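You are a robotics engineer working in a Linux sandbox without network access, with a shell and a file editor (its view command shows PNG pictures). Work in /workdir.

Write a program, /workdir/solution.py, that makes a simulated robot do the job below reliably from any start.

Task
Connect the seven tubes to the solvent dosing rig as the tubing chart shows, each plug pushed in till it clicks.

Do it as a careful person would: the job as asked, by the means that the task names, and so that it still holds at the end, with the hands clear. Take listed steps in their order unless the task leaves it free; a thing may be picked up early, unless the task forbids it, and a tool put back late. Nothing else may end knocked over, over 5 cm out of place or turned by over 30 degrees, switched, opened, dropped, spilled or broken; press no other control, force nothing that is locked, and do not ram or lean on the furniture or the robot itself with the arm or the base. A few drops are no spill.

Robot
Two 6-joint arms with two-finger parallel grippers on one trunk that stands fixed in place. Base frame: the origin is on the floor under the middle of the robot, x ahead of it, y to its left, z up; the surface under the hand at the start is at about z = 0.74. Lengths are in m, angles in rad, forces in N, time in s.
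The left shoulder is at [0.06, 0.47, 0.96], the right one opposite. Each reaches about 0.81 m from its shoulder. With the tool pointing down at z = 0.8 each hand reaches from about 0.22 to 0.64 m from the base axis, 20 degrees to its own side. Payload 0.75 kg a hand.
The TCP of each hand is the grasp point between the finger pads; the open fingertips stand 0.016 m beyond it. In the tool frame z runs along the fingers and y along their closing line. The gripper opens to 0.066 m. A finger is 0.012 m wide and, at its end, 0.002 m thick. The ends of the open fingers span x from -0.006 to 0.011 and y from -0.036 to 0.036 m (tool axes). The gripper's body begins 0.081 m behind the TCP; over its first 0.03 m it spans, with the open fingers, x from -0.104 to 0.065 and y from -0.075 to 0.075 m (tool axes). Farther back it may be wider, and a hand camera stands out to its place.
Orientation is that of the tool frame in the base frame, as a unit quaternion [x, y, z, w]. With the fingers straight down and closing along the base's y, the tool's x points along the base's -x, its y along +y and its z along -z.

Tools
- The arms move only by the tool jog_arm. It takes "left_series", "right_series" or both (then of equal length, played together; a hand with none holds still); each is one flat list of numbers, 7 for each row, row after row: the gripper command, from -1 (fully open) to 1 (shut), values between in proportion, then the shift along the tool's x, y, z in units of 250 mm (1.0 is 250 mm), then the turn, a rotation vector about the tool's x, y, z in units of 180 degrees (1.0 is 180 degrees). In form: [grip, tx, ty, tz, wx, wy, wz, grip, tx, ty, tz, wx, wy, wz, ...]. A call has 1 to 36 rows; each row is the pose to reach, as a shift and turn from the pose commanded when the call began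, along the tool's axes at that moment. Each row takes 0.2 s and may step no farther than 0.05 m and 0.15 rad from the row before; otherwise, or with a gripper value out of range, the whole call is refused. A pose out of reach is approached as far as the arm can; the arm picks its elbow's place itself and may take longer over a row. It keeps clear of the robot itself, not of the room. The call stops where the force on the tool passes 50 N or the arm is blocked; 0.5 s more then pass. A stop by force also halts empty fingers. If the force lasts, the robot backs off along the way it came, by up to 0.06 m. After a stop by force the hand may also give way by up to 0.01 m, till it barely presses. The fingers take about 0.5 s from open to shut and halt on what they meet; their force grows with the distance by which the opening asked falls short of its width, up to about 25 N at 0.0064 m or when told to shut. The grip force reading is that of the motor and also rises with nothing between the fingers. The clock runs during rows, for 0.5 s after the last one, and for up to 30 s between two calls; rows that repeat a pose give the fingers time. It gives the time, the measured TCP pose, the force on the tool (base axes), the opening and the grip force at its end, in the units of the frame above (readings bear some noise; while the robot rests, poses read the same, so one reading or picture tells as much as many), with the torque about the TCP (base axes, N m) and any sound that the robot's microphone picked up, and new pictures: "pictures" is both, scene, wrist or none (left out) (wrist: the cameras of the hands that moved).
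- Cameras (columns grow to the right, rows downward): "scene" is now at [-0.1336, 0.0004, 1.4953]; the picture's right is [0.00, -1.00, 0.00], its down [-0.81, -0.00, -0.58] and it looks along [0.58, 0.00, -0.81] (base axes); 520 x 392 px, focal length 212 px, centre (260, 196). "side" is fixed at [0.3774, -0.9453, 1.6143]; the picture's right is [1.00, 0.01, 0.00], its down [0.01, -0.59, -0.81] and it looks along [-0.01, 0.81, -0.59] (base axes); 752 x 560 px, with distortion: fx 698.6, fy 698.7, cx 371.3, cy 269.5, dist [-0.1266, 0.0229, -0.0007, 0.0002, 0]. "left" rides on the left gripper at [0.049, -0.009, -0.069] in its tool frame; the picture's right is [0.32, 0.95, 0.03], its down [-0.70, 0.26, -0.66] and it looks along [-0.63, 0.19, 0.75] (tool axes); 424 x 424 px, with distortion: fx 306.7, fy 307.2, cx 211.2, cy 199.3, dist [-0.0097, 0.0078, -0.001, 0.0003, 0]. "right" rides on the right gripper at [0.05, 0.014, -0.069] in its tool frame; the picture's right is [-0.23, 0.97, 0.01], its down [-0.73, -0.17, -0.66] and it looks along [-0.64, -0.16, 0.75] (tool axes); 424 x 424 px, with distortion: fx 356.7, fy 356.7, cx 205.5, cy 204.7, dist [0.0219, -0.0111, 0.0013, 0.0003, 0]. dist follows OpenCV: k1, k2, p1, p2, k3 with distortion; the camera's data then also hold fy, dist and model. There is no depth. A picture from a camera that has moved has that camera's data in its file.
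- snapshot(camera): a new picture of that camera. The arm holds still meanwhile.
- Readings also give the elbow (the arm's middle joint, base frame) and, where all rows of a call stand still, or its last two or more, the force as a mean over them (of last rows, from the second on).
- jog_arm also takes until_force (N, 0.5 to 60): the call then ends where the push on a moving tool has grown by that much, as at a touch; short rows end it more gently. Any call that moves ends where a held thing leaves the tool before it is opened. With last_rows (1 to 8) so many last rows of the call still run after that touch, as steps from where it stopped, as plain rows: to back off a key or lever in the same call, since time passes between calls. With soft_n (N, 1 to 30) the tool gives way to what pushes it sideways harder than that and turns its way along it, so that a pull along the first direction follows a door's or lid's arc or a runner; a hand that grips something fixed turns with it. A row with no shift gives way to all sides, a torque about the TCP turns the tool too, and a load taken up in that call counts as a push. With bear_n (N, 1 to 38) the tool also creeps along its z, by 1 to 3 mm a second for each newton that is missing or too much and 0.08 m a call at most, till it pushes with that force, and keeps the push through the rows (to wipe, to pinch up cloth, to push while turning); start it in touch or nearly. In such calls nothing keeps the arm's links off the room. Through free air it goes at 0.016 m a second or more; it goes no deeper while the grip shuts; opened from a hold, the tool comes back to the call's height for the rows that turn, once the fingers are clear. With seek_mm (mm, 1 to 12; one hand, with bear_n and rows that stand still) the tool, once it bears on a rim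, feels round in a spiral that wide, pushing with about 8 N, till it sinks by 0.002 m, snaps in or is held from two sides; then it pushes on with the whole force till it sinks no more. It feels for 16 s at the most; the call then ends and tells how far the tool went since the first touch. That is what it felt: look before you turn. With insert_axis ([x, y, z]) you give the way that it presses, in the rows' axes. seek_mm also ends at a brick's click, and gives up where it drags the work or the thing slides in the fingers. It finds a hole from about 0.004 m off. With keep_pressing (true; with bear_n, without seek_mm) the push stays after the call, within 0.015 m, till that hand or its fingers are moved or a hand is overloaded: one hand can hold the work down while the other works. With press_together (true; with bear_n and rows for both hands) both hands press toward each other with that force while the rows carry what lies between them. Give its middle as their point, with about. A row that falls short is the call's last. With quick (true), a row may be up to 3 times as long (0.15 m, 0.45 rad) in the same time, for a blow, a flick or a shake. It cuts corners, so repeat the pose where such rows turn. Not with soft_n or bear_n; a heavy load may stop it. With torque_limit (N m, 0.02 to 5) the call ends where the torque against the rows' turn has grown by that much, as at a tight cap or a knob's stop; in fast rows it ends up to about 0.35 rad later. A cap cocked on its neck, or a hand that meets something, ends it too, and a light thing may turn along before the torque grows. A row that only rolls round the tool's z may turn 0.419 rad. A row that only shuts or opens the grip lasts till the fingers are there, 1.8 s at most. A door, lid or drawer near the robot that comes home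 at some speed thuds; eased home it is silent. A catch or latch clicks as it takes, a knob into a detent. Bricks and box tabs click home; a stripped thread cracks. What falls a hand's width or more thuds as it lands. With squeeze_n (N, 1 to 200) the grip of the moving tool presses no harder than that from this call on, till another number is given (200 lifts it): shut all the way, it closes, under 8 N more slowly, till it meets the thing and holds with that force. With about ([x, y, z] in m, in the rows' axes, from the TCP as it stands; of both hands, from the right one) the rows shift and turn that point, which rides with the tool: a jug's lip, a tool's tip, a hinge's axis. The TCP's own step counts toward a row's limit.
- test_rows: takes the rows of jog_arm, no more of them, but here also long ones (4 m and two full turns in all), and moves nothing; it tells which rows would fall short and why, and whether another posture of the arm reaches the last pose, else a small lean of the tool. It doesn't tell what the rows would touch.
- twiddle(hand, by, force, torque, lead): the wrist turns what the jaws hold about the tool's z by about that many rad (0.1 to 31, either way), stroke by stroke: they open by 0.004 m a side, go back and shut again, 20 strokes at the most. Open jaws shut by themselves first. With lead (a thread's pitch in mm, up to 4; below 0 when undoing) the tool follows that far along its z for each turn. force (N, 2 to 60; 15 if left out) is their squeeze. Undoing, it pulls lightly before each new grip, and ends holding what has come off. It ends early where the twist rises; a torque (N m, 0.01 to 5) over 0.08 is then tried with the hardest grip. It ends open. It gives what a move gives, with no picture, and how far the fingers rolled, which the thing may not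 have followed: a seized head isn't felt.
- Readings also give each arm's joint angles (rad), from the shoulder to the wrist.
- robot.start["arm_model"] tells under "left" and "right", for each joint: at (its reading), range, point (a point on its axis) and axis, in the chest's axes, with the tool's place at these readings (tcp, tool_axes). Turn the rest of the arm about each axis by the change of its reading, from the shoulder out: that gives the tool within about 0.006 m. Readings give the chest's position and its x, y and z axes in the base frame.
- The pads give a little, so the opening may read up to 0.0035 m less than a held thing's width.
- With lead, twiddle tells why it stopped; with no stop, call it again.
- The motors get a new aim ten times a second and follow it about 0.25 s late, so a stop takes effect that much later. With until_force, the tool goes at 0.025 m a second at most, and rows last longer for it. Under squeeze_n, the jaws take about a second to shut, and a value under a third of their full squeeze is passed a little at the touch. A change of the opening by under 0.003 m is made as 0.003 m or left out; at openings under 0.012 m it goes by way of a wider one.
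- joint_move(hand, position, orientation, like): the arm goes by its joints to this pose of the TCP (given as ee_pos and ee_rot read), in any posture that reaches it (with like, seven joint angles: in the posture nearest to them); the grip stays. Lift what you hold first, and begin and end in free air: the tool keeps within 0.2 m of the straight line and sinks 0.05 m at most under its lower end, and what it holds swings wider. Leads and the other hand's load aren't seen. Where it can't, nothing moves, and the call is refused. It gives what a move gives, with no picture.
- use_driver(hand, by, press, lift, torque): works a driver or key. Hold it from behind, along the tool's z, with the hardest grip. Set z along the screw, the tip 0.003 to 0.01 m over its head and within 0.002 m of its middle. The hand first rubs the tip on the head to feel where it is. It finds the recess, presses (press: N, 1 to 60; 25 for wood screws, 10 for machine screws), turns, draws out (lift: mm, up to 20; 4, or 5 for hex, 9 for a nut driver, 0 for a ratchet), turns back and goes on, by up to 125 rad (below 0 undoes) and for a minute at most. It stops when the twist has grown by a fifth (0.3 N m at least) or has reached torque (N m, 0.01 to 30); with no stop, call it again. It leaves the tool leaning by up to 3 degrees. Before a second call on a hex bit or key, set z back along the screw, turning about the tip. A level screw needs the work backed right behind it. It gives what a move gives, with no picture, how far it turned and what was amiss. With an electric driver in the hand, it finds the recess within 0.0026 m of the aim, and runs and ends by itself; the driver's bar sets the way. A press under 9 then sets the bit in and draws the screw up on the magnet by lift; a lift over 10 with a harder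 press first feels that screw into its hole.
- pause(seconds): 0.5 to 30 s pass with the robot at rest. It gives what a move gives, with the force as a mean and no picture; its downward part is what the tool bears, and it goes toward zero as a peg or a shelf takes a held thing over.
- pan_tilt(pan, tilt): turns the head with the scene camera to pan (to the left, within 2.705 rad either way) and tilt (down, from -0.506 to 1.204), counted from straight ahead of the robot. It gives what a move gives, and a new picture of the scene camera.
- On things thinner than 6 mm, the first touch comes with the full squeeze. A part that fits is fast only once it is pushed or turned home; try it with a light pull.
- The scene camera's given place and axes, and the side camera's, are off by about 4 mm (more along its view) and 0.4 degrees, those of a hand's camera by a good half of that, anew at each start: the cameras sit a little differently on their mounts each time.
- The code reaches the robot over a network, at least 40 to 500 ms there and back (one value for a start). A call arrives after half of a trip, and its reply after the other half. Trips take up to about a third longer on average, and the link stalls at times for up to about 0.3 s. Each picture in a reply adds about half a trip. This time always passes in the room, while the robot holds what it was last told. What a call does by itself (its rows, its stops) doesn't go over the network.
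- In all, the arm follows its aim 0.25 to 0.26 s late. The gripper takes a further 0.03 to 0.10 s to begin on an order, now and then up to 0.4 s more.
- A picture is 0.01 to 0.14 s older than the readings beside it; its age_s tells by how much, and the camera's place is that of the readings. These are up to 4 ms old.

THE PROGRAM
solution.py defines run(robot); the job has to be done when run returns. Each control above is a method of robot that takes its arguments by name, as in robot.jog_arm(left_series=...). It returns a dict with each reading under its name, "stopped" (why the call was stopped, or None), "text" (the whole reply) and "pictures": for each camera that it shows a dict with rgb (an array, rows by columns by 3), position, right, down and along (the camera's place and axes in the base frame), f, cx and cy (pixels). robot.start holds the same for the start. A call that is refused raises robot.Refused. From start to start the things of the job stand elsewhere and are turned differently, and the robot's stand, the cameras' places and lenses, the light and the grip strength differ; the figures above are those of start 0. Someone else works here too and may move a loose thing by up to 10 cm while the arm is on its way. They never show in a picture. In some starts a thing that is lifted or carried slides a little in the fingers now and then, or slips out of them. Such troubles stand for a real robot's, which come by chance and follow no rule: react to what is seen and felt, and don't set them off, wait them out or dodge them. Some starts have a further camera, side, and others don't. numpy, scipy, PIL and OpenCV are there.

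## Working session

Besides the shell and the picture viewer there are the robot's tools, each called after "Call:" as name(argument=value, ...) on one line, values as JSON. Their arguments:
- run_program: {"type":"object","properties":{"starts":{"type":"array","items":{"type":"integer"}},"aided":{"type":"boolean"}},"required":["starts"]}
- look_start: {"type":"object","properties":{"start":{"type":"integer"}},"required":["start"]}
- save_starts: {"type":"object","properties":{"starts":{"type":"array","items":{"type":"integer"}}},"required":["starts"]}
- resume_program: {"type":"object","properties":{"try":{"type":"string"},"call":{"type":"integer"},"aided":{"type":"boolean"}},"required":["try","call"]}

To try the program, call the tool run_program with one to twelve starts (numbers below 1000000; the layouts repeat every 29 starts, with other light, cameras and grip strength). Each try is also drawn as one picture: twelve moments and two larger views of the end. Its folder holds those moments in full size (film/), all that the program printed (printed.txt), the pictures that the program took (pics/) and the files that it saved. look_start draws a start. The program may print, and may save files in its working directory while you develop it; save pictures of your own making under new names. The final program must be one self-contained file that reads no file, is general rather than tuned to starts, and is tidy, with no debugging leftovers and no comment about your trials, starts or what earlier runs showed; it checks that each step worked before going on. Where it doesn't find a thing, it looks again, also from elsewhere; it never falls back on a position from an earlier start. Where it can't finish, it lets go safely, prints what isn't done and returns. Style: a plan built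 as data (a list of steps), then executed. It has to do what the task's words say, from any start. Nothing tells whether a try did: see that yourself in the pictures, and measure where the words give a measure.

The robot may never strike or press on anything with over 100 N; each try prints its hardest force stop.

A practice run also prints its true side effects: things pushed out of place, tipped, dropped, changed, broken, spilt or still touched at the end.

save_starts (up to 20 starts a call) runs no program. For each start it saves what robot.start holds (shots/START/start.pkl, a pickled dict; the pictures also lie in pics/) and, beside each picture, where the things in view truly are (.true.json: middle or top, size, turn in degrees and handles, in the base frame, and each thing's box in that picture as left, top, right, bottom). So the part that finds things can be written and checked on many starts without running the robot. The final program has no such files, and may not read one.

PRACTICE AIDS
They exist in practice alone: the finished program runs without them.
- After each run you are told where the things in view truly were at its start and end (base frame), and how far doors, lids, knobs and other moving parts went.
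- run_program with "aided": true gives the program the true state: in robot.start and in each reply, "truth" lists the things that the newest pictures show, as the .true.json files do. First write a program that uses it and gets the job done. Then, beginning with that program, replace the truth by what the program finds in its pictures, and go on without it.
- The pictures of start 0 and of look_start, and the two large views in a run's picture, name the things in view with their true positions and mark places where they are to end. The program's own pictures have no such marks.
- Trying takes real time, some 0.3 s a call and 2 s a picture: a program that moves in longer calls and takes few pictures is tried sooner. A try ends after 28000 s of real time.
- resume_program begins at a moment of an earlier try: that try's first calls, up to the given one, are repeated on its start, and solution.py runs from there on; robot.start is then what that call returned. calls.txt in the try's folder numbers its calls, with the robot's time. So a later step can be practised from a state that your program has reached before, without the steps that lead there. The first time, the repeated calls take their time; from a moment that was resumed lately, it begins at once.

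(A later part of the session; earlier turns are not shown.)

```bash
cd /workdir && wc -l src/*.py solution.py && cat src/a_head.py src/e_tubes.py
```

```text
   179 src/a_head.py
   121 src/b_rig.py
   310 src/c_arm.py
   172 src/d_see.py
   213 src/e_tubes.py
   291 src/f_hand.py
   204 src/g_plan.py
   249 src/h_job.py
  1767 solution.py
  3506 total
"""Connect the seven tubes to the solvent dosing rig as its tubing chart shows.

The rig's labels and ports serve to calibrate both arms, the chart gives the
plan, and every plug is then found, picked, eased into its port and pushed till
it clicks.  Lengths are in m, angles in rad, forces in N, places in the base frame.
"""
from collections import Counter
from contextlib import suppress
from dataclasses import dataclass
from functools import cache
from itertools import combinations, product

import cv2
import numpy as np
from scipy import ndimage
from scipy.optimize import least_squares
from scipy.signal import find_peaks
from scipy.sparse import csr_matrix
from scipy.sparse.csgraph import dijkstra
from scipy.spatial.transform import Rotation

MM = 1e-3
DEG = np.pi / 180
UP = np.array([0.0, 0.0, 1.0])
TABLE_GUESS = 0.74

HUES = {"red": (-18, 12), "orange": (14, 38), "yellow": (41, 72),
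        "green": (90, 165), "blue": (195, 240), "purple": (250, 300)}
BLACK = "black"
COLOURS = (*HUES, BLACK)


# ------------------------------------------------------------------ geometry

def rot_y(a):
    c, s = np.cos(a), np.sin(a)
    return np.array([[c, 0, s], [0, 1, 0], [-s, 0, c]])


def rot_z(a):
    c, s = np.cos(a), np.sin(a)
    return np.array([[c, -s, 0], [s, c, 0], [0, 0, 1]])


def turn(vector):
    return cv2.Rodrigues(np.asarray(vector, float))[0]


def turn_vector(matrix):
    return Rotation.from_matrix(matrix).as_rotvec()


def unit(v):
    return v / np.linalg.norm(v)


def wrap(a):
    return (a + np.pi) % (2 * np.pi) - np.pi


def heading(yaw):
    return np.array([np.cos(yaw), np.sin(yaw), 0.0])


def tool_axes(yaw, pitch, roll=0.0):
    """Fingers down, swung forward along yaw by pitch, then rolled about that heading."""
    return turn(roll * heading(yaw)) @ rot_z(yaw) @ rot_y(np.pi - pitch)


class Chain:
    """Closed-form kinematics of one arm, with the mirrored joints' signs folded in."""

    JOINTS = [0, 1, 3, 4, 5, 6]

    def __init__(self, model, chest):
        point = np.array(model["point"])
        side = np.sign(model["axis"][0][2])
        upper = point[3] - point[1]
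        self.sign = np.array([side, 1, 1, side, 1, side])
        self.range = np.array(model["range"])[self.JOINTS]
        self.shoulder = point[1] + np.round(chest, 3)
        self.upper = np.linalg.norm(upper)
        self.fore = np.linalg.norm(point[5] - point[3])
        self.tool = np.linalg.norm(model["tcp"] - point[5])
        self.crook = np.arctan2(upper @ heading(side * model["at"][0]), upper[2]) - model["at"][1]

    def from_reading(self, angles):
        return np.array(angles)[self.JOINTS] * self.sign

    def to_reading(self, q):
        return np.insert(q * self.sign, 2, 0.0).tolist()

    def elbow_and_wrist(self, q):
        out, a, b = heading(q[0]), q[1] + self.crook, q[1] + q[2]
        elbow = self.shoulder + self.upper * (out * np.sin(a) + UP * np.cos(a))
        return elbow, elbow + self.fore * (out * np.sin(b) + UP * np.cos(b))

    def pose(self, q):
        axes = rot_z(q[0]) @ rot_y(q[1] + q[2]) @ rot_z(q[3]) @ rot_y(q[4]) @ rot_z(q[5])
        return self.elbow_and_wrist(q)[1] + self.tool * axes[:, 2], axes

    def joints(self, place, axes):
        """Elbow-up, wrist-down joint angles for a tool pose, or None if it is too far."""
        w = place - self.tool * axes[:, 2] - self.shoulder
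        cosine = (w @ w - self.upper ** 2 - self.fore ** 2) / (2 * self.upper * self.fore)
        if abs(cosine) > 1:
            return None
        bend, swing = np.arccos(cosine), np.arctan2(w[1], w[0])
        lean = (np.arctan2(np.hypot(w[0], w[1]), w[2])
                - np.arctan2(self.fore * np.sin(bend), self.upper + self.fore * cosine))
        m = (rot_z(swing) @ rot_y(lean + bend)).T @ axes
        return np.array([swing, lean - self.crook, bend + self.crook, np.arctan2(m[1, 2], m[0, 2]),
                         np.arccos(np.clip(m[2, 2], -1, 1)), np.arctan2(m[2, 1], -m[2, 0])])

    def levers(self, q):
        """Motion of the TCP for a unit turn of each joint (6 x 3)."""
        place, axes = self.pose(q)
        elbow, wrist = self.elbow_and_wrist(q)
        fore = rot_z(q[0]) @ rot_y(q[1] + q[2])
        pivots = [self.shoulder, self.shoulder, elbow, wrist, wrist, wrist]
        about = [UP, fore[:, 1], fore[:, 1], fore[:, 2], (fore @ rot_z(q[3]))[:, 1], axes[:, 2]]
        return np.cross(about, place - np.array(pivots))

    def ease(self, q):
        """How far a posture is from joint limits, a straight elbow and a straight wrist."""
        if q is None:
            return -1.0
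        return min((q - self.range[:, 0]).min(), (self.range[:, 1] - q).min(),
                   q[2] - self.crook - 0.25, q[4] - 0.12)


# ------------------------------------------------------------------- pictures

def ramp(x, low, high):
    return np.clip((x - low) / (high - low), 0, 1)


def hue_share(hue, colour):
    low, high = HUES[colour]
    away = np.abs((hue - (low + high) / 2 + 180) % 360 - 180) - (high - low) / 2
    return ramp(away, 2.5, -0.5)


class Picture:
    """A white-balanced picture with its camera's lens and pose."""

    def __init__(self, data):
        self.place = np.array(data["position"], float)
        self.axes = np.column_stack([data["right"], data["down"], data["along"]])
        self.focal = np.array([data["f"], data.get("fy", data["f"])])
        self.centre = np.array([data["cx"], data["cy"]])
        self.dist = data.get("dist", np.zeros(5))
        rgb = np.asarray(data["rgb"], np.float32)
        pixels = cv2.blur(rgb, (3, 3))[::3, ::3].reshape(-1, 3)
        lit = pixels[(pixels.max(1) < 245) & (pixels.min(1) > 70)]
        cast = np.median(lit / lit.mean(1, keepdims=True), axis=0) if len(lit) > 50 else 1.0
        balanced = np.minimum(rgb / cast, 255 / np.max(cast)) / 255
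        self.rgb = cv2.GaussianBlur(balanced.astype(np.float32), (0, 0), 0.5)
        self.grey = self.rgb.mean(-1)
        self.hue, self.saturation, self.value = cv2.split(cv2.cvtColor(self.rgb, cv2.COLOR_RGB2HSV))
        self.chroma = self.saturation * self.value

    def project(self, points, pose=None):
        """Pixels of points; those far outside the view are put far outside the picture."""
        place, axes = pose or (self.place, self.axes)
        local = (np.asarray(points) - place) @ axes
        depth = np.maximum(local[..., 2], 1e-4)
        x, y = np.clip(local[..., 0] / depth, -1.6, 1.6), np.clip(local[..., 1] / depth, -1.6, 1.6)
        k1, k2, p1, p2, k3 = self.dist
        r2 = np.minimum(x * x + y * y, 1.5)
        radial = 1 + r2 * (k1 + r2 * (k2 + r2 * k3))
        bent = np.stack([x * radial + 2 * p1 * x * y + p2 * (r2 + 2 * x * x),
                         y * radial + p1 * (r2 + 2 * y * y) + 2 * p2 * x * y], -1)
        return bent * self.focal + self.centre

    def sample(self, layer, points, outside=0.0):
        """Values of an image layer at a two-dimensional array of points."""
        return cv2.remap(layer, self.project(points).astype(np.float32), None, cv2.INTER_LINEAR,
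                         borderMode=cv2.BORDER_CONSTANT, borderValue=outside)


# ---------------------------------------------------------------------- tubes
# Places on the table are complex numbers here, x + iy in the rig's axes, and a
# tube is a line of such nodes from the middle of one plug to that of the other.

NODES, TUBE_LENGTH = 16, 0.445
ENDS = (0, NODES - 1)
MAP = np.add.outer(np.arange(-0.36, 0.03, 2 * MM), 1j * np.arange(-0.6, 0.62, 2 * MM))
SEATS = -0.012 + 1j * PORT_Y
BENDING, PLUG_DRAG = 0.8, 4.0


@dataclass(eq=False)
class Tube:
    """A tube as last seen.  Its ports and its loose plugs are keyed by end node; node 0 has the left port."""
    colour: str
    line: np.ndarray
    ports: dict
    plugs: dict
    seated: list

    @property
    def loose(self):
        return [end for end in ENDS if end not in self.seated]


def flat(rig, place):
    x, y, _ = rig.local(place)
    return complex(x, y)


def raised(rig, spots, height):
    """Points in the base frame at a height over places on the table."""
    return rig.at(np.stack([np.real(spots), np.imag(spots), np.full(np.shape(spots), height - PORT_OVER_TABLE)], -1))


def spaced(line, count):
    along = np.r_[0, np.cumsum(np.abs(np.diff(line)))]
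    return np.interp(np.linspace(0, along[-1], count), along, line)


def length(line):
    return np.abs(np.diff(line)).sum(-1)


def distance_to(line, spots):
    return np.abs(np.subtract.outer(spots, spaced(line, 80))).min(-1)


def loop_between(ports):
    """About how a tube hangs between its two ports."""
    left, right = SEATS[list(ports.values())]
    t, arm = np.linspace(0, 1, 40), np.arange(0.05, 0.4, 5 * MM)[:, None]
    bulge = 0.6j * max(0.0, 0.22 - abs(left - right))
    loops = left + (right - left) * t * t * (3 - 2 * t) + 3 * t * (1 - t) * (bulge * (1 - 2 * t) - arm)
    return spaced(loops[np.abs(length(loops) - TUBE_LENGTH).argmin()], NODES)


def bearings(lines, seated):
    """The direction of each line at its nodes, counted so that a finished loop runs from -pi to 0."""
    angles = np.unwrap(np.angle(np.gradient(lines, axis=-1)))
    excess = (angles - np.linspace(-np.pi, 0, NODES))[..., seated or slice(None)].mean(-1, keepdims=True)
    return angles - excess + wrap(excess)


def strands(view):
    """For each tube colour, how surely each pixel of a view shows a line of it, however thin."""
    cast = cv2.medianBlur(np.uint8(255 * view.rgb), 41).astype(np.float32) + 1
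    ground = cv2.blur(cv2.morphologyEx(cv2.blur(view.grey, (3, 3)), cv2.MORPH_CLOSE, np.ones((31, 31))), (9, 9))
    shade = view.rgb / (cast * ((ground + 1e-3) / cast.mean(-1))[..., None])
    ink, tint = 1 - shade.min(-1), np.ptp(shade, axis=-1)
    hue = cv2.cvtColor(shade, cv2.COLOR_RGB2HSV)[..., 0]
    core = ramp(ink / (cv2.dilate(ink, np.ones((5, 5))) + 1e-3), 0.45, 0.7) * ramp(ink, 0.08, 0.16)
    layers = {colour: core * hue_share(hue, colour) * ramp(tint, 0.03, 0.06) * ramp(tint - 0.15 * ink, 0, 0.02) for colour in HUES}
    ridge = cv2.morphologyEx(ink, cv2.MORPH_TOPHAT, np.ones((9, 9)))
    layers[BLACK] = core * np.maximum(ramp(ridge, 0.14, 0.24), shares(view)[BLACK]) * ramp(tint - 0.15 * ink, 0.02, 0)
    return {colour: np.float32(layer * ~view.fingers) for colour, layer in layers.items()}


def find_stretch(view, rig, colour, spot):
    """Place and direction of the bit of tube that lies nearest to spot, or None."""
    x, y = square_grid(0.03, 0.5 * MM)
    spots = spot + x + 1j * y
    shown = np.uint8(view.sample(strands(view)[colour] * shares(view)[colour], raised(rig, spots, 2.5 * MM)) > 0.3)
    spots = spots[cv2.erode(shown, np.ones((3, 3))) > 0]
    if not len(spots) or abs(spots - spot).min() > 0.012:
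        return None
    spots = spots[abs(spots - spots[abs(spots - spot).argmin()]) < 0.012]
    return raised(rig, spots.mean(), 2 * MM), rig.yaw + np.angle(np.square(spots - spots.mean()).sum()) / 2


class TableMap:
    """The table from above, pieced together from views: how much each place shows each colour."""

    def __init__(self, rig, views):
        self.rig, self.views = rig, views
        points = raised(rig, MAP, 3 * MM)
        self.source = np.argmax([view.sample(np.float32(~view.fingers), points) / np.linalg.norm(points - view.place, axis=-1)
                                 for view in views], axis=0)

        def pieced(layers):
            return np.choose(self.source, [view.sample(layer, points) for view, layer in zip(views, layers)])

        light = np.log(pieced([cv2.medianBlur(view.value, 5) for view in views])[:54, abs(MAP[0].imag) < 0.35] + 0.02)
        self.edge = MAP[max(find_peaks(np.percentile(light[4:] - light[:-4], 60, axis=1), height=0.1)[0], default=0) + 2, 0].real
        lines = [strands(view) for view in views]
        self.layers = {colour: pieced([layers[colour] for layers in lines]) * (MAP.real > self.edge + 2 * MM) for colour in COLOURS}

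    @staticmethod
    def cell(spot):
        return np.abs(MAP[:, 0].real - spot.real).argmin() * MAP.shape[1] + np.abs(MAP[0].imag - spot.imag).argmin()

    def seeming(self, port):
        """Where on the map a plug in this port shows."""
        eye, seat = self.views[self.source.flat[self.cell(SEATS[port] - 0.04)]].place, raised(self.rig, SEATS[port], PORT_OVER_TABLE)
        return flat(self.rig, eye + (seat - eye) * (self.rig.table - eye[2]) / (seat[2] - eye[2]))

    def ways_from(self, colour, cell):
        """Cost of the best way along that colour from a cell to all others, and each one's forerunner."""
        hidden = np.max([layer for other, layer in self.layers.items() if other != colour], axis=0)
        toll = (1 + (25 - 17 * hidden) * (1 - self.layers[colour]) ** 2).ravel()
        index = np.arange(MAP.size).reshape(MAP.shape)
        pairs = [(index[1:], index[:-1]), (index[:, 1:], index[:, :-1]), (index[1:, 1:], index[:-1, :-1]), (index[1:, :-1], index[:-1, 1:])]
        a, b = (np.concatenate([part.ravel() for part in side]) for side in zip(*pairs))
        graph = csr_matrix(((toll[a] + toll[b]) / 2 * np.abs(MAP.flat[a] - MAP.flat[b]), (a, b)), shape=(MAP.size,) * 2)
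        return dijkstra(graph, directed=False, indices=cell, return_predecessors=True)

    def far_end(self, colour, spot):
        """The farthest place to which that colour can be followed from spot."""
        on = self.layers[colour] > 0.4
        pieces = ndimage.label(cv2.dilate(np.uint8(on), np.ones((15, 15))))[0]
        on &= (pieces == pieces.flat[self.cell(spot)]) & (MAP.real < 0)
        return MAP.flat[np.argmax(self.ways_from(colour, self.cell(spot))[0] * on.ravel())] if on.any() else spot

    def follow(self, colour, start, end):
        """The tube's line between two places."""
        before = self.ways_from(colour, self.cell(end))[1]
        cells = [self.cell(start)]
        while before[cells[-1]] >= 0:
            cells.append(before[cells[-1]])
        return spaced(np.r_[start, ndimage.gaussian_filter1d(MAP.flat[cells], 2, mode="nearest")[3:-3], end], NODES)

    def tube(self, colour, port_colours, seated_ports):
        """The tube of that colour with the plugs seen at its loose ends, or None."""
        ports = dict(zip(ENDS, (port for port, other in enumerate(port_colours) if other == colour)))
        seated = [end for end in ENDS if ports[end] in seated_ports]
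        known = [(self.seeming(ports[end]), None) for end in seated]
        found = [plug for view in self.views if len(seated) < 2 for plug in find_plugs(view, self.rig, colour, ports.values())]
        found = distinct(sorted(found, key=lambda plug: 100 * plug.blur - plug.match))
        found = [(flat(self.rig, plug.place), plug) for plug in found if flat(self.rig, plug.place).real > self.edge][:3]
        choices = [(*known, *more) for more in combinations(found, 2 - len(known))]
        lines = [self.follow(colour, a[0], b[0]) for a, b in choices]
        if not any(self.likeness(colour, line) > 0.7 for line in lines) and len(seated) < 2:
            first = (known + found or [(self.far_end(colour, self.anywhere(colour)), None)])[0]
            choices.append((first, (self.far_end(colour, first[0]), None)))
            lines.append(self.follow(colour, first[0], choices[-1][1][0]))
        line = max(lines, key=lambda line: self.likeness(colour, line))
        if seated == [ENDS[1]] or (not seated and line[0].imag < line[-1].imag):
            line = line[::-1]
        for end in seated:
            line = line + (SEATS[ports[end]] - line[end]) * ramp(abs(np.arange(NODES) - end), 4.5, 0)
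        if len(seated) == 2 and length(line) < 0.6 * TUBE_LENGTH:
            line = loop_between(ports)
        plugs = {end: plug for end in ENDS for spot, plug in found[::-1] if end not in seated and abs(spot - line[end]) < 0.025}
        return Tube(colour, line, ports, plugs, seated) if length(line) > 0.08 else None

    def anywhere(self, colour):
        return MAP.flat[cv2.blur(self.layers[colour] * (MAP.real < 0), (9, 9)).argmax()]

    def likeness(self, colour, line):
        """How much a line looks like the whole tube of that colour: 1 at best."""
        cells = [self.cell(spot) for spot in spaced(line, 50)]
        shown = cv2.dilate(self.layers[colour], np.ones((5, 5))).flat[cells].mean()
        return shown - abs(length(line) / TUBE_LENGTH - 1)


def drawn(lines, nodes, goals, turns, seated=(), release=True):
    """Where tubes come to lie when a node of each is carried to a goal and turned on the way.

    Each tube is a springy rod with dry friction on the table; its seated end nodes stay put.
    """
    count = len(lines)
    rows, steps = np.arange(count), np.diff(lines)
    lengths, angles = np.abs(steps), np.unwrap(np.angle(steps))
    grip = np.zeros((count, NODES))
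    grip[rows, nodes] = 1
    seat = np.isin(np.arange(NODES), seated) * 1.0
    drag = np.r_[PLUG_DRAG, np.ones(NODES - 2), PLUG_DRAG]
    bend = np.diff(np.eye(NODES - 1), axis=0)
    bend = BENDING * bend.T @ bend
    first, first_angles, slid = lines, angles, np.full(lines.shape, 0.01)
    for share, held in [(i / 8, 1) for i in range(1, 9)] + [(1, 0)] * release:
        fixed = 1e5 * (held * grip + seat)
        clamped = 1e-3 * (fixed[:, 1:] + fixed[:, :-1])
        aim = first + share * grip * (goals - first[rows, nodes])[:, None]
        aim_angles = first_angles + share * (grip[:, 1:] + grip[:, :-1]) * turns[:, None]
        last = lines
        for _ in range(3):
            levers = np.concatenate([np.broadcast_to([1, 1j], (count, NODES, 2)),
                                     np.tri(NODES, NODES - 1, -1) * (1j * lengths * np.exp(1j * angles))[:, None]], axis=2)
            friction = drag / np.maximum(slid, 2 * MM)
            across = levers.conj().transpose(0, 2, 1)
            slope = (across @ (friction * (lines - last) + fixed * (lines - aim))[..., None]).real
            curve = (across * (friction + fixed)[:, None] @ levers).real
            slope[:, 2:, 0] += angles @ bend + clamped * (angles - aim_angles)
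            curve[:, 2:, 2:] += bend + clamped[:, None] * np.eye(NODES - 1)
            change = -np.linalg.solve(curve, slope)[..., 0]
            change /= np.maximum(1, np.abs(change[:, 2:]).max(1, keepdims=True) / 0.4)
            angles = angles + change[:, 2:]
            lines = np.cumsum(np.c_[lines[:, 0] + change[:, 0] + 1j * change[:, 1], lengths * np.exp(1j * angles)], axis=1)
            slid = np.abs(lines - last)
    return lines
```

```bash
cd /workdir && cat src/g_plan.py src/h_job.py
```

```text
# ------------------------------------------------------------------- planning
# A plug that is lifted out from under a connected tube hooks it and pulls it taut.
# So the order of the tubes is planned, and some are first drawn out of the way.
# Costs are in rough units of trouble: 1 is a move that will probably go wrong.

LEFT_LIMIT, RIGHT_LIMIT = 0.53, -0.44
DRAGS = np.add.outer([-0.14, -0.09, -0.045, 0, 0.045, 0.1],
                     1j * np.array([-0.3, -0.24, -0.18, -0.12, -0.06, 0, 0.06, 0.12, 0.18, 0.24, 0.3])).ravel()
DRAG_COST, OUT_OF_REACH = 0.2, 3.0


@dataclass
class Move:
    """Insert the plug at a node of a tube, or drag or rake that node by a shift and a turn."""
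    kind: str
    tube: Tube
    node: int
    shift: complex = 0
    turn: float = 0
    arm: Arm = None
    posture: np.ndarray = None
    goal: np.ndarray = None

    @property
    def spot(self):
        return self.tube.line[self.node]


def cornering(spots, yaws):
    """Whether the hand would meet the rig if it took what lies there: 0 to 1."""
    return ramp(abs(spots - 1j * np.clip(spots.imag, -0.38, 0.38)) - 0.045 * abs(np.sin(yaws)), 0.045, 0.02)


def snagging(lines, starts, goals, other, fast):
    """Cost of carrying a point of each line from start to goal, over another tube that may lie across it."""
    points, along = spaced(other, 40), np.linspace(0, TUBE_LENGTH, 40)
    nodes = np.c_[lines, (lines[:, 1:] + lines[:, :-1]) / 2]
    starts, goals = starts[:, None], np.broadcast_to(goals, starts.shape)[:, None]
    way = np.sign((goals - starts).imag)
    haul = way * (goals - points).imag
    hooked = (ramp(np.abs(nodes[..., None] - points).min(1), 0.028 if fast else 0.014, 0.009)
              * ramp(way * (points - starts).imag, -0.035 if fast else -0.01, -0.005) * ramp(haul, 0, 0.04))
    near = np.abs(starts - points).min(1)
    if not fast:
        return (hooked * (0.05 + haul)).max(1) + 0.25 * ramp(near, 0.018, 0.008)
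    taut = np.maximum(abs(goals - other[0]) - along, abs(goals - other[-1]) - along[::-1])
    return (hooked * (5 * haul + 1.5 * ramp(taut, -0.06, 0))).max(1) + 0.6 * ramp(near, 0.032, 0.01)


class Options:
    """The ways to deal with one tube: as it lies (the first), or after a drag or a rake; from either end."""

    def __init__(self, planner, tube):
        self.planner, self.tube = planner, tube
        self.moves, self.efforts, self.own, self.among = [], np.zeros(0), None, None
        self.weigh([Move("insert", tube, 0)], tube.line[None], np.zeros(1))

    def likely_moves(self):
        """Rakes near the rig, and drags that stay on the table and don't push much tube ahead."""
        tube = self.tube
        for node, (spot, yaw) in enumerate(zip(tube.line, bearings(tube.line, tube.seated))):
            if any(abs(node - end) <= 3 for end in tube.seated) or (node in ENDS and node not in tube.plugs):
                continue
            if node not in ENDS and spot.real > -0.085:
                yield Move("rake", tube, node, -np.clip(0.1 + spot.real, 0.05, 0.085))
            level = np.clip(-np.pi / 2 - yaw, -1.5, 1.5)
            for shift, turn in product(DRAGS, [level] if abs(level) < 0.5 else [level, 0]):
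                goal = spot + shift
                pushed = max(abs(end - node) * shift.imag * np.sign((tube.line[end] - spot).imag) for end in tube.loose)
                if (cornering(spot - 0.01, yaw) < 1 and pushed < 0.62 and (shift or abs(turn) > 0.5)
                        and self.planner.edge + 0.06 < goal.real < -0.09 and RIGHT_LIMIT < goal.imag < LEFT_LIMIT):
                    yield Move("drag", tube, node, shift, turn)

    def add_drags(self):
        tube, planner, moves = self.tube, self.planner, list(self.likely_moves())
        if not moves:
            return
        nodes, shifts, turns = (np.array([getattr(move, name) for move in moves]) for name in ("node", "shift", "turn"))
        spots, before = tube.line[nodes], np.tile(tube.line, (len(moves), 1))
        lines = drawn(before, nodes, spots + shifts, turns, tube.seated)
        efforts = (DRAG_COST + 0.08 * planner.drags[tube.colour] + 0.3 * abs(shifts) + planner.misgiving(tube, spots)
                   + 4 * abs(lines[np.arange(len(moves)), nodes] - spots - shifts) + 0.05 * ~np.isin(nodes, ENDS))
        pinch = np.array([0.2 if move.kind == "rake" else 0.4 if move.node in ENDS else 1.2 for move in moves])
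        for other in planner.others(tube):
            efforts += pinch * (1 + len(other.seated)) * ramp(distance_to(other.line, spots), 0.02, 0.009)
            efforts += snagging(before, spots, spots + shifts, other.line, not other.loose)
        for end in tube.seated:
            efforts += 5 * ramp(abs(spots + shifts - tube.line[end]) - abs(nodes - end) * TUBE_LENGTH / (NODES - 1), -0.04, -0.01)
        self.weigh(self.moves[:1] + moves, np.r_[[tube.line], lines], np.r_[0, efforts])

    def weigh(self, moves, lines, efforts):
        """Costs by option and first end: its own, and those due to each other tube while loose and once connected."""
        tube, planner = self.tube, self.planner
        self.moves = moves
        self.own = np.repeat(efforts[:, None], len(tube.loose), axis=1)
        self.among = {other: np.zeros((2, *self.own.shape)) for other in planner.others(tube)}
        for column, first in enumerate(tube.loose):
            steps = [(lines, first, tube.seated)]
            if not tube.seated:
                turns = -bearings(lines, [])[:, first] - np.pi * (first == 0)
                after = drawn(lines, np.full(len(lines), first), SEATS[tube.ports[first]], turns, release=False)
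                steps.append((after, NODES - 1 - first, [first]))
                self.own[:, column] += 0.3 * (abs(lines[:, first] - SEATS[tube.ports[first]]))
            for state, end, seated in steps:
                cost = planner.awkwardness(tube, state, end, seated)
                if end == first:
                    cost[0] = 0.1 * cost[0] + planner.misgiving(tube, state[0, end]) + OUT_OF_REACH * (not planner.insertion(tube, end))
                self.own[:, column] += cost
                for other, costs in self.among.items():
                    for fast, line in enumerate((other.line, loop_between(other.ports) if other.loose else other.line)):
                        costs[fast, :, column] += snagging(state, state[:, end], SEATS[tube.ports[end]] - 0.03, line, fast)

    def best(self, waiting):
        """Cost, option and first end while the tubes in waiting are still loose, and what the option saves."""
        costs = self.own + sum(costs[int(other not in waiting)] for other, costs in self.among.items())
        option, column = np.unravel_index(costs.argmin(), costs.shape)
        return costs[option, column], option, self.tube.loose[column], costs[0].min() - costs.min()


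class Planner:
    def __init__(self, hands):
        self.hands = hands
        self.tubes, self.edge = [], None
        self.drags = Counter()
        self.tried = []

    def others(self, tube):
        return [other for other in self.tubes if other is not tube]

    def remember(self, move):
        self.tried.append((move.tube.colour, move.spot))
        self.drags[move.tube.colour] += move.kind != "insert"

    def misgiving(self, tube, spots):
        """Cost of trying again where this tube has been tried and still lies."""
        return sum(0.5 * ramp(abs(spots - spot), 0.018, 0.008) for colour, spot in self.tried if colour == tube.colour)

    def awkwardness(self, tube, lines, end, seated):
        """Cost of taking the plug at this end of each line, for its place and heading alone."""
        spots, yaws = lines[:, end], bearings(lines, seated)[:, end] + np.pi * (end == 0)
        cells = np.round([spots.real / 0.02, spots.imag / 0.03, yaws / 0.3]).T
        handy = np.array([self.handy(tube.ports[end], *cell) for cell in cells])
        return (np.maximum(cornering(spots, yaws), ~handy) + ramp(abs(yaws), 125 * DEG, 170 * DEG)
                + 0.3 * ramp(spots.real - self.edge, 0.04, 0.015) + 2 * ramp(lines.real.min(1) - self.edge, 0.008, -0.005)
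                + ramp(np.maximum(spots.imag - LEFT_LIMIT, RIGHT_LIMIT - spots.imag), 0, 0.05))

    @cache
    def handy(self, port, x, y, yaw):
        """Whether a plug that lies in this cell can go straight into the port."""
        rig = self.hands.space.rig
        return bool(self.hands.way_to_insert(raised(rig, complex(0.02 * x, 0.03 * y), 0), rig.yaw + 0.3 * yaw, port))

    def insertion(self, tube, end):
        return end in tube.plugs and self.work_out(Move("insert", tube, end))

    def work_out(self, move, place=None, yaw=None):
        """The move with an arm and its postures, or None; place and yaw give its node as seen from near."""
        rig, tube, plug = self.hands.space.rig, move.tube, move.tube.plugs.get(move.node)
        if place is None:
            place = plug.place if plug else raised(rig, move.spot, 2 * MM)
            yaw = plug.yaw if plug else rig.yaw + bearings(tube.line, [])[move.node]
        shift = rig.axes @ (move.shift.real, move.shift.imag, 0) * rig.scale
        if move.kind == "insert":
            way = self.hands.way_to_insert(place, yaw, tube.ports[move.node], move.arm)
        elif move.kind == "drag":
            way = self.hands.way_to_drag(place, yaw, shift, move.turn, PICK_OPENING if plug else TUBE_OPENING)
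        else:
            way = self.hands.way_to_rake(place, shift)
        return way and Move(move.kind, tube, move.node, move.shift, move.turn, *way)

    def next_move(self, tubes, edge):
        self.tubes, self.edge = tubes, edge
        options = {tube: Options(self, tube) for tube in tubes if tube.loose}
        if max((step[1] for step in self.best_order(options)), default=0) > DRAG_COST + 0.1:
            for choices in options.values():
                choices.add_drags()
        while options:
            steps = self.best_order(options)
            tube, _, option, end, _ = max(steps, key=lambda step: step[4])
            move = self.work_out(options[tube].moves[option]) if option else self.insertion(tube, end)
            if move:
                note('plan', ' '.join(f"{s[0].colour[:3]}{'*' * bool(s[2])}{s[3]}:{s[1]:.2f}" for s in steps))
                return move
            if option:
                options[tube].own[option] = np.inf
            else:
                del options[tube]
        return None

    @staticmethod
    def best_order(options):
        """The cheapest order as steps (tube, cost, option, first end, saving); a tube once begun comes first."""
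        @cache
        def rest(waiting):
            orders = []
            for tube in (tube for tube in options if tube in waiting):
                later = waiting - {tube}
                step, (cost, steps) = (tube, *options[tube].best(later)), rest(later)
                orders.append((cost + step[1] + 0.5 * sum(len(other.seated) for other in later), [step, *steps]))
            return min(orders, key=lambda order: order[0], default=(0, []))

        return rest(frozenset(options))[1]


# -------------------------------------------------------------------- the job

PORT_NAMES = ("tank 1", "tank 2", "tank 3", *(f"valve {n}" for n in range(1, 7)), "valve OUT", "pump IN",
              "tank 4", "tank 5", "tank 6")
SEATED_DEPTH = 6.0 * MM
MOST_ROUNDS = 60

# Views of the rig for calibration, as (port, distance, yaw, pitch in degrees).
RIG_VIEWS = {
    "left": [(2, 0.36, 0, 10), (3, 0.28, -0.15, 15), (1, 0.23, 0.5, 15), (0, 0.16, 0, 22), (2, 0.16, 0, 28),
             (5, 0.24, -0.65, 15), (5, 0.16, 0, 30), (9, 0.17, 0, 38), (6, 0.22, 0.6, 15)],
    "right": [(12, 0.36, 0, 10), (11, 0.28, 0.15, 15), (12, 0.23, -0.55, 15), (13, 0.16, 0, 28),
              (11, 0.16, 0, 30), (10, 0.17, 0, 38), (9, 0.2, 0.3, 30), (11, 0.24, 0.7, 15)]}


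@dataclass(frozen=True)
class Connection:
    """One plug of a tube and the port that it belongs in."""
    colour: str
    port: int

    def __str__(self):
        return f"{self.colour} tube to {PORT_NAMES[self.port]}"


class Job:
    def __init__(self, robot):
        self.robot = robot
        self.space = Workspace(robot)
        self.hands = Handling(self.space)
        self.overview = None
        self.calibration = None
        self.connections = []
        self.planner = Planner(self.hands)
        self.busy = None

    @property
    def rig(self):
        return self.space.rig

    @property
    def port_colours(self):
        return [connection.colour for connection in self.connections]

    def open_connections(self):
        return [c for c in self.connections if c.port not in self.space.seated]

    def use(self, arm):
        """One arm works at a time; the other waits at the side."""
        self.space.rest(self.space.other(arm))
        self.busy = arm
        return arm

    # -- getting ready

    def stand_clear(self):
        for arm in self.space.arms:
            arm.swing_to(self.space.rest_posture(arm))

    def find_rig(self):
        for pan, tilt in ((0.1, 0.85), (0.4, 0.7), (-0.3, 0.7), (0.0, 1.0)):
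            self.overview = Picture(self.robot.pan_tilt(pan=pan, tilt=tilt)["pictures"]["scene"])
            rig, tanks = spot_rig(self.overview)
            note('rig', rig.state, tanks)
            if tanks > 2.2:
                self.space.rig = rig
                self.calibration = Calibration(self.space)
                return
        raise Setback("the rig wasn't found")

    def calibrate(self, arm):
        self.use(arm)
        marks = [self.calibration.add(arm, self.space.look(arm, self.rig.port(port) + 0.02 * UP, distance,
                                                           self.rig.yaw + yaw, pitch * DEG))
                 for port, distance, yaw, pitch in RIG_VIEWS[arm.name]]
        self.calibration.add_fingers(arm)
        note('cal', marks, len(self.calibration.tips), self.rig.state, np.round(arm.error[:6] / DEG, 1), round(self.calibration.miss, 2), rig=self.rig.state, err=[a.error for a in self.space.arms], fingers=[a.fingers for a in self.space.arms])
        if sum(marks) < 15 or self.calibration.miss > 2:
            raise Setback(f"the {arm.name} camera didn't make out the ports")

    def study_chart(self):
        middle = spot_chart(self.overview, self.rig)
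        views = ((0.5, 0.0), (0.53, -0.07), (0.53, 0.07), (0.42, 0.0), (0.53, -0.16), (0.53, 0.16))
        for arm, (distance, y) in product(self.space.arms, views):
            view = self.space.look(self.use(arm), chart_points(self.rig, 0.2, middle + y), distance,
                                   self.rig.yaw - 0.3 * arm.side, 55 * DEG, sight=(0.026, 0, 0.017))
            colours = read_chart(view, self.rig, middle + y)
            note('chart', round(middle, 2), colours and ''.join(c[-1] if c == BLACK else c[0] for c in colours))
            if colours:
                self.connections = [Connection(colour, port) for port, colour in enumerate(colours)]
                return
        raise Setback("the chart couldn't be read")

    # -- seeing how the tubes lie

    def survey(self, attempt):
        """The tubes as seen along the rig from both sides, and the table's edge; each attempt looks from elsewhere."""
        rig, views = self.rig, []
        x, turned = ((-0.15, 0), (-0.11, 0.3), (-0.19, -0.3))[attempt % 3]
        for arm in (self.busy, self.space.other(self.busy)):
            target = raised(rig, complex(x, 0.035 + 0.285 * arm.side), 0)
            views.append(self.space.look(arm, target, 0.47, rig.yaw - (1.5 - turned) * arm.side, -22 * DEG, sight=(-0.02, 0, 0.017)))
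        table = TableMap(rig, views)
        tubes = [table.tube(colour, self.port_colours, self.space.seated) for colour in COLOURS]
        unseen = [tube.line[end] for tube in tubes if tube for end in tube.loose if end not in tube.plugs]
        for spot in unseen[:2]:
            with suppress(Setback):
                target = raised(rig, spot, 0)
                arm = self.use(self.hands.nearest_first(target)[0])
                views.append(self.space.look(arm, target, 0.3, rig.yaw - 0.5 * arm.side, -5 * DEG, sight=(0.012, 0, 0.017)))
        if unseen:
            table = TableMap(rig, views)
            tubes = [table.tube(colour, self.port_colours, self.space.seated) for colour in COLOURS]
        note('survey', attempt, len(views), ' '.join(f"{t.colour[:3]}{round(length(t.line) * 100)}{'?' * (len(t.loose) - len(t.plugs))}" for t in tubes if t), round(table.edge, 3), lines={t.colour: t.line for t in tubes if t}, seated=self.space.seated, views=len(views))
        return [tube for tube in tubes if tube], table.edge

    def look_closely(self, move):
        """The move worked out anew from a close look at its node, and the plug seen there if it is an end."""
        arm, rig, tube = self.use(move.arm), self.rig, move.tube
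        across = arm.chain.pose(move.posture)[1][:, 1]
        yaw = rig.yaw if move.kind == "rake" else np.arctan2(-across[0], across[1])
        target = raised(rig, move.spot, PLUG_HEIGHT)
        view = self.space.look(arm, target, 0.19, yaw, 5 * DEG, sight=(0.016, 0, 0.017))
        if move.node in ENDS:
            plug = next(iter(find_plugs(view, rig, tube.colour, tube.ports.values(), near=target)), None)
            seen = plug and (plug.place, plug.yaw)
        else:
            plug, seen = None, find_stretch(view, rig, tube.colour, move.spot)
        if not seen:
            raise Setback("the tube isn't where it was seen")
        note('close', tube.colour, np.round((seen[0] - target) * 1e3, 1), plug and round(wrap(plug.yaw - tube.plugs[move.node].yaw) / DEG), 'match', plug and round(plug.match, 2), 'crowd', round(sum(ramp(distance_to(o.line, move.spot), 0.018, 0.008) for o in self.planner.others(tube)), 2), place=seen[0], yaw=seen[1])
        move = self.planner.work_out(move, *seen)
        if not move:
            raise Setback("the tube can't be taken as it lies")
        return move, plug

    # -- doing it

    def make(self, move, plug):
        arm = self.use(move.arm)
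        if move.kind == "rake":
            self.hands.rake(arm, move.posture, move.goal)
        elif move.kind == "drag":
            self.hands.drag(arm, move.posture, move.goal, PICK_OPENING if plug else TUBE_OPENING)
        else:
            port = move.tube.ports[move.node]
            self.hands.insert(arm, self.hands.pick(arm, plug, move.posture), port)
            self.space.seated.add(port)

    def put_aside(self, tube, end):
        """Lay a held plug down where it lies free and its tube has no urge to spring away."""
        arm, rig = self.busy, self.rig
        goals, yaws = map(np.ravel, np.meshgrid(np.add.outer(np.arange(-0.24, -0.1, 0.04), 1j * np.arange(-0.42, 0.5, 0.04)),
                                                np.array([-90, -50, 0, 50, 90]) * DEG))
        loops = np.tile(loop_between(tube.ports), (len(goals), 1))
        lines = drawn(loops, np.full(len(goals), end), goals, yaws, tube.seated)
        seat = SEATS[tube.ports[end]]
        costs = self.planner.awkwardness(tube, lines, end, tube.seated) + 6 * abs(lines[:, end] - goals) + 0.5 * abs(goals - seat)
        costs += sum(0.6 * ramp(distance_to(other.line, lines[:, end]), 0.04, 0.01) for other in self.planner.others(tube))
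        costs += sum(5 * ramp(abs(goals - tube.line[node]), TUBE_LENGTH - 0.07, TUBE_LENGTH - 0.03) for node in tube.seated)
        for i, pitch in product(np.argsort(costs)[:80], np.array([30, 20, 40]) * DEG):
            posture = self.hands.pick_posture(arm, raised(rig, goals[i], 0), rig.yaw + yaws[i], pitch, 0)
            if posture is not None:
                note('aside', np.round(goals[i], 2), round(yaws[i] / DEG), round(costs[i], 2))
                self.hands.lay_down(arm, posture, CARRY_HEIGHT)
                return

    def recover(self, move=None):
        """Lay down whatever the working hand holds and lift it clear."""
        arm = self.busy
        if move and move.kind == "insert" and arm.opening == SHUT and arm.gap > 8 * MM:
            with suppress(Setback):
                self.put_aside(move.tube, move.node)
        if arm.opening == SHUT and arm.gap > 0.8 * MM:
            with suppress(Setback):
                self.hands.shift(arm, -max(0.0, self.rig.local(arm.place)[0] + 0.11) * self.rig.inward)
                self.hands.shift(arm, (self.rig.table + 6 * MM + tip_drop(arm.axes, LOOSE_OPENING) - arm.place[2]) * UP)
        for _ in range(3):
            if arm.opening == SHUT or arm.place[2] < self.rig.table + 0.06:
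                with suppress(Setback):
                    self.hands.let_go(arm, 0.07 * UP)

    def depth_in(self, connection):
        """How deep its plug is seen to sit, or None; a doubt is checked from other sides."""
        arm, depths = self.use(self.hands.nearest_first(self.rig.port(connection.port))[0]), []
        for yaw in (0.0, -0.45, 0.45):
            view = self.space.look(arm, self.rig.port(connection.port) - 0.015 * self.rig.inward, 0.18,
                                   self.rig.yaw + yaw * arm.side, 10 * DEG)
            depth = seat_depth(view, self.rig, connection.colour, connection.port)
            note('depth', connection, depth and round(depth * 1e3, 1))
            depths += [] if depth is None else [depth]
            if (depth or 0) > SEATED_DEPTH or (depth is None and connection.port not in self.space.seated):
                break
        return max(depths, default=None)

    def inspect(self, connections):
        """Look at these ports; a plug that hangs loose in one is put in anew."""
        for connection in connections:
            depth = self.depth_in(connection)
            if depth is not None and depth > SEATED_DEPTH and connection.port in self.space.seated:
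                continue
            self.space.seated.discard(connection.port)
            if depth is not None:
                hold = self.hands.take_at_port(self.busy, connection.colour, connection.port, depth)
                self.hands.insert(self.busy, hold, connection.port)
                self.space.seated.add(connection.port)

    def connect_all(self):
        searches = 0
        for _ in range(MOST_ROUNDS):
            move = None
            try:
                searches += 1
                if not self.open_connections():
                    self.inspect(self.connections if self.busy.side > 0 else self.connections[::-1])
                elif searches == 4:
                    self.inspect(self.open_connections())
                if not self.open_connections() or searches > 8:
                    break
                move = self.planner.next_move(*self.survey(searches - 1))
                if move:
                    searches = 0
                    note('MOVE', move.kind, move.tube.colour, 'tube to', PORT_NAMES[move.tube.ports[ENDS[move.node > 7]]], move.arm.name, move.node, np.round(move.spot, 3), np.round(move.shift, 2), round(move.turn / DEG), spot=move.spot, shift=move.shift)
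                    self.planner.remember(move)
                    self.make(*self.look_closely(move))
            except Setback as trouble:
                note('SETBACK', move and move.tube.colour, trouble)
                self.recover(move)

    def clear_hands(self):
        for arm in self.space.arms:
            self.space.rest(arm)


def run(robot):
    job = Job(robot)
    left, right = job.space.arms
    plan = [("stand clear", job.stand_clear, ()),
            ("find the rig", job.find_rig, ()),
            ("calibrate the right arm", job.calibrate, (right,)),
            ("calibrate the left arm", job.calibrate, (left,)),
            ("read the chart", job.study_chart, ()),
            ("connect the tubes", job.connect_all, ()),
            ("clear the hands", job.clear_hands, ())]
    for name, step, arguments in plan:
        step(*arguments)
    print("Not done:", [str(c) for c in job.open_connections()])
```

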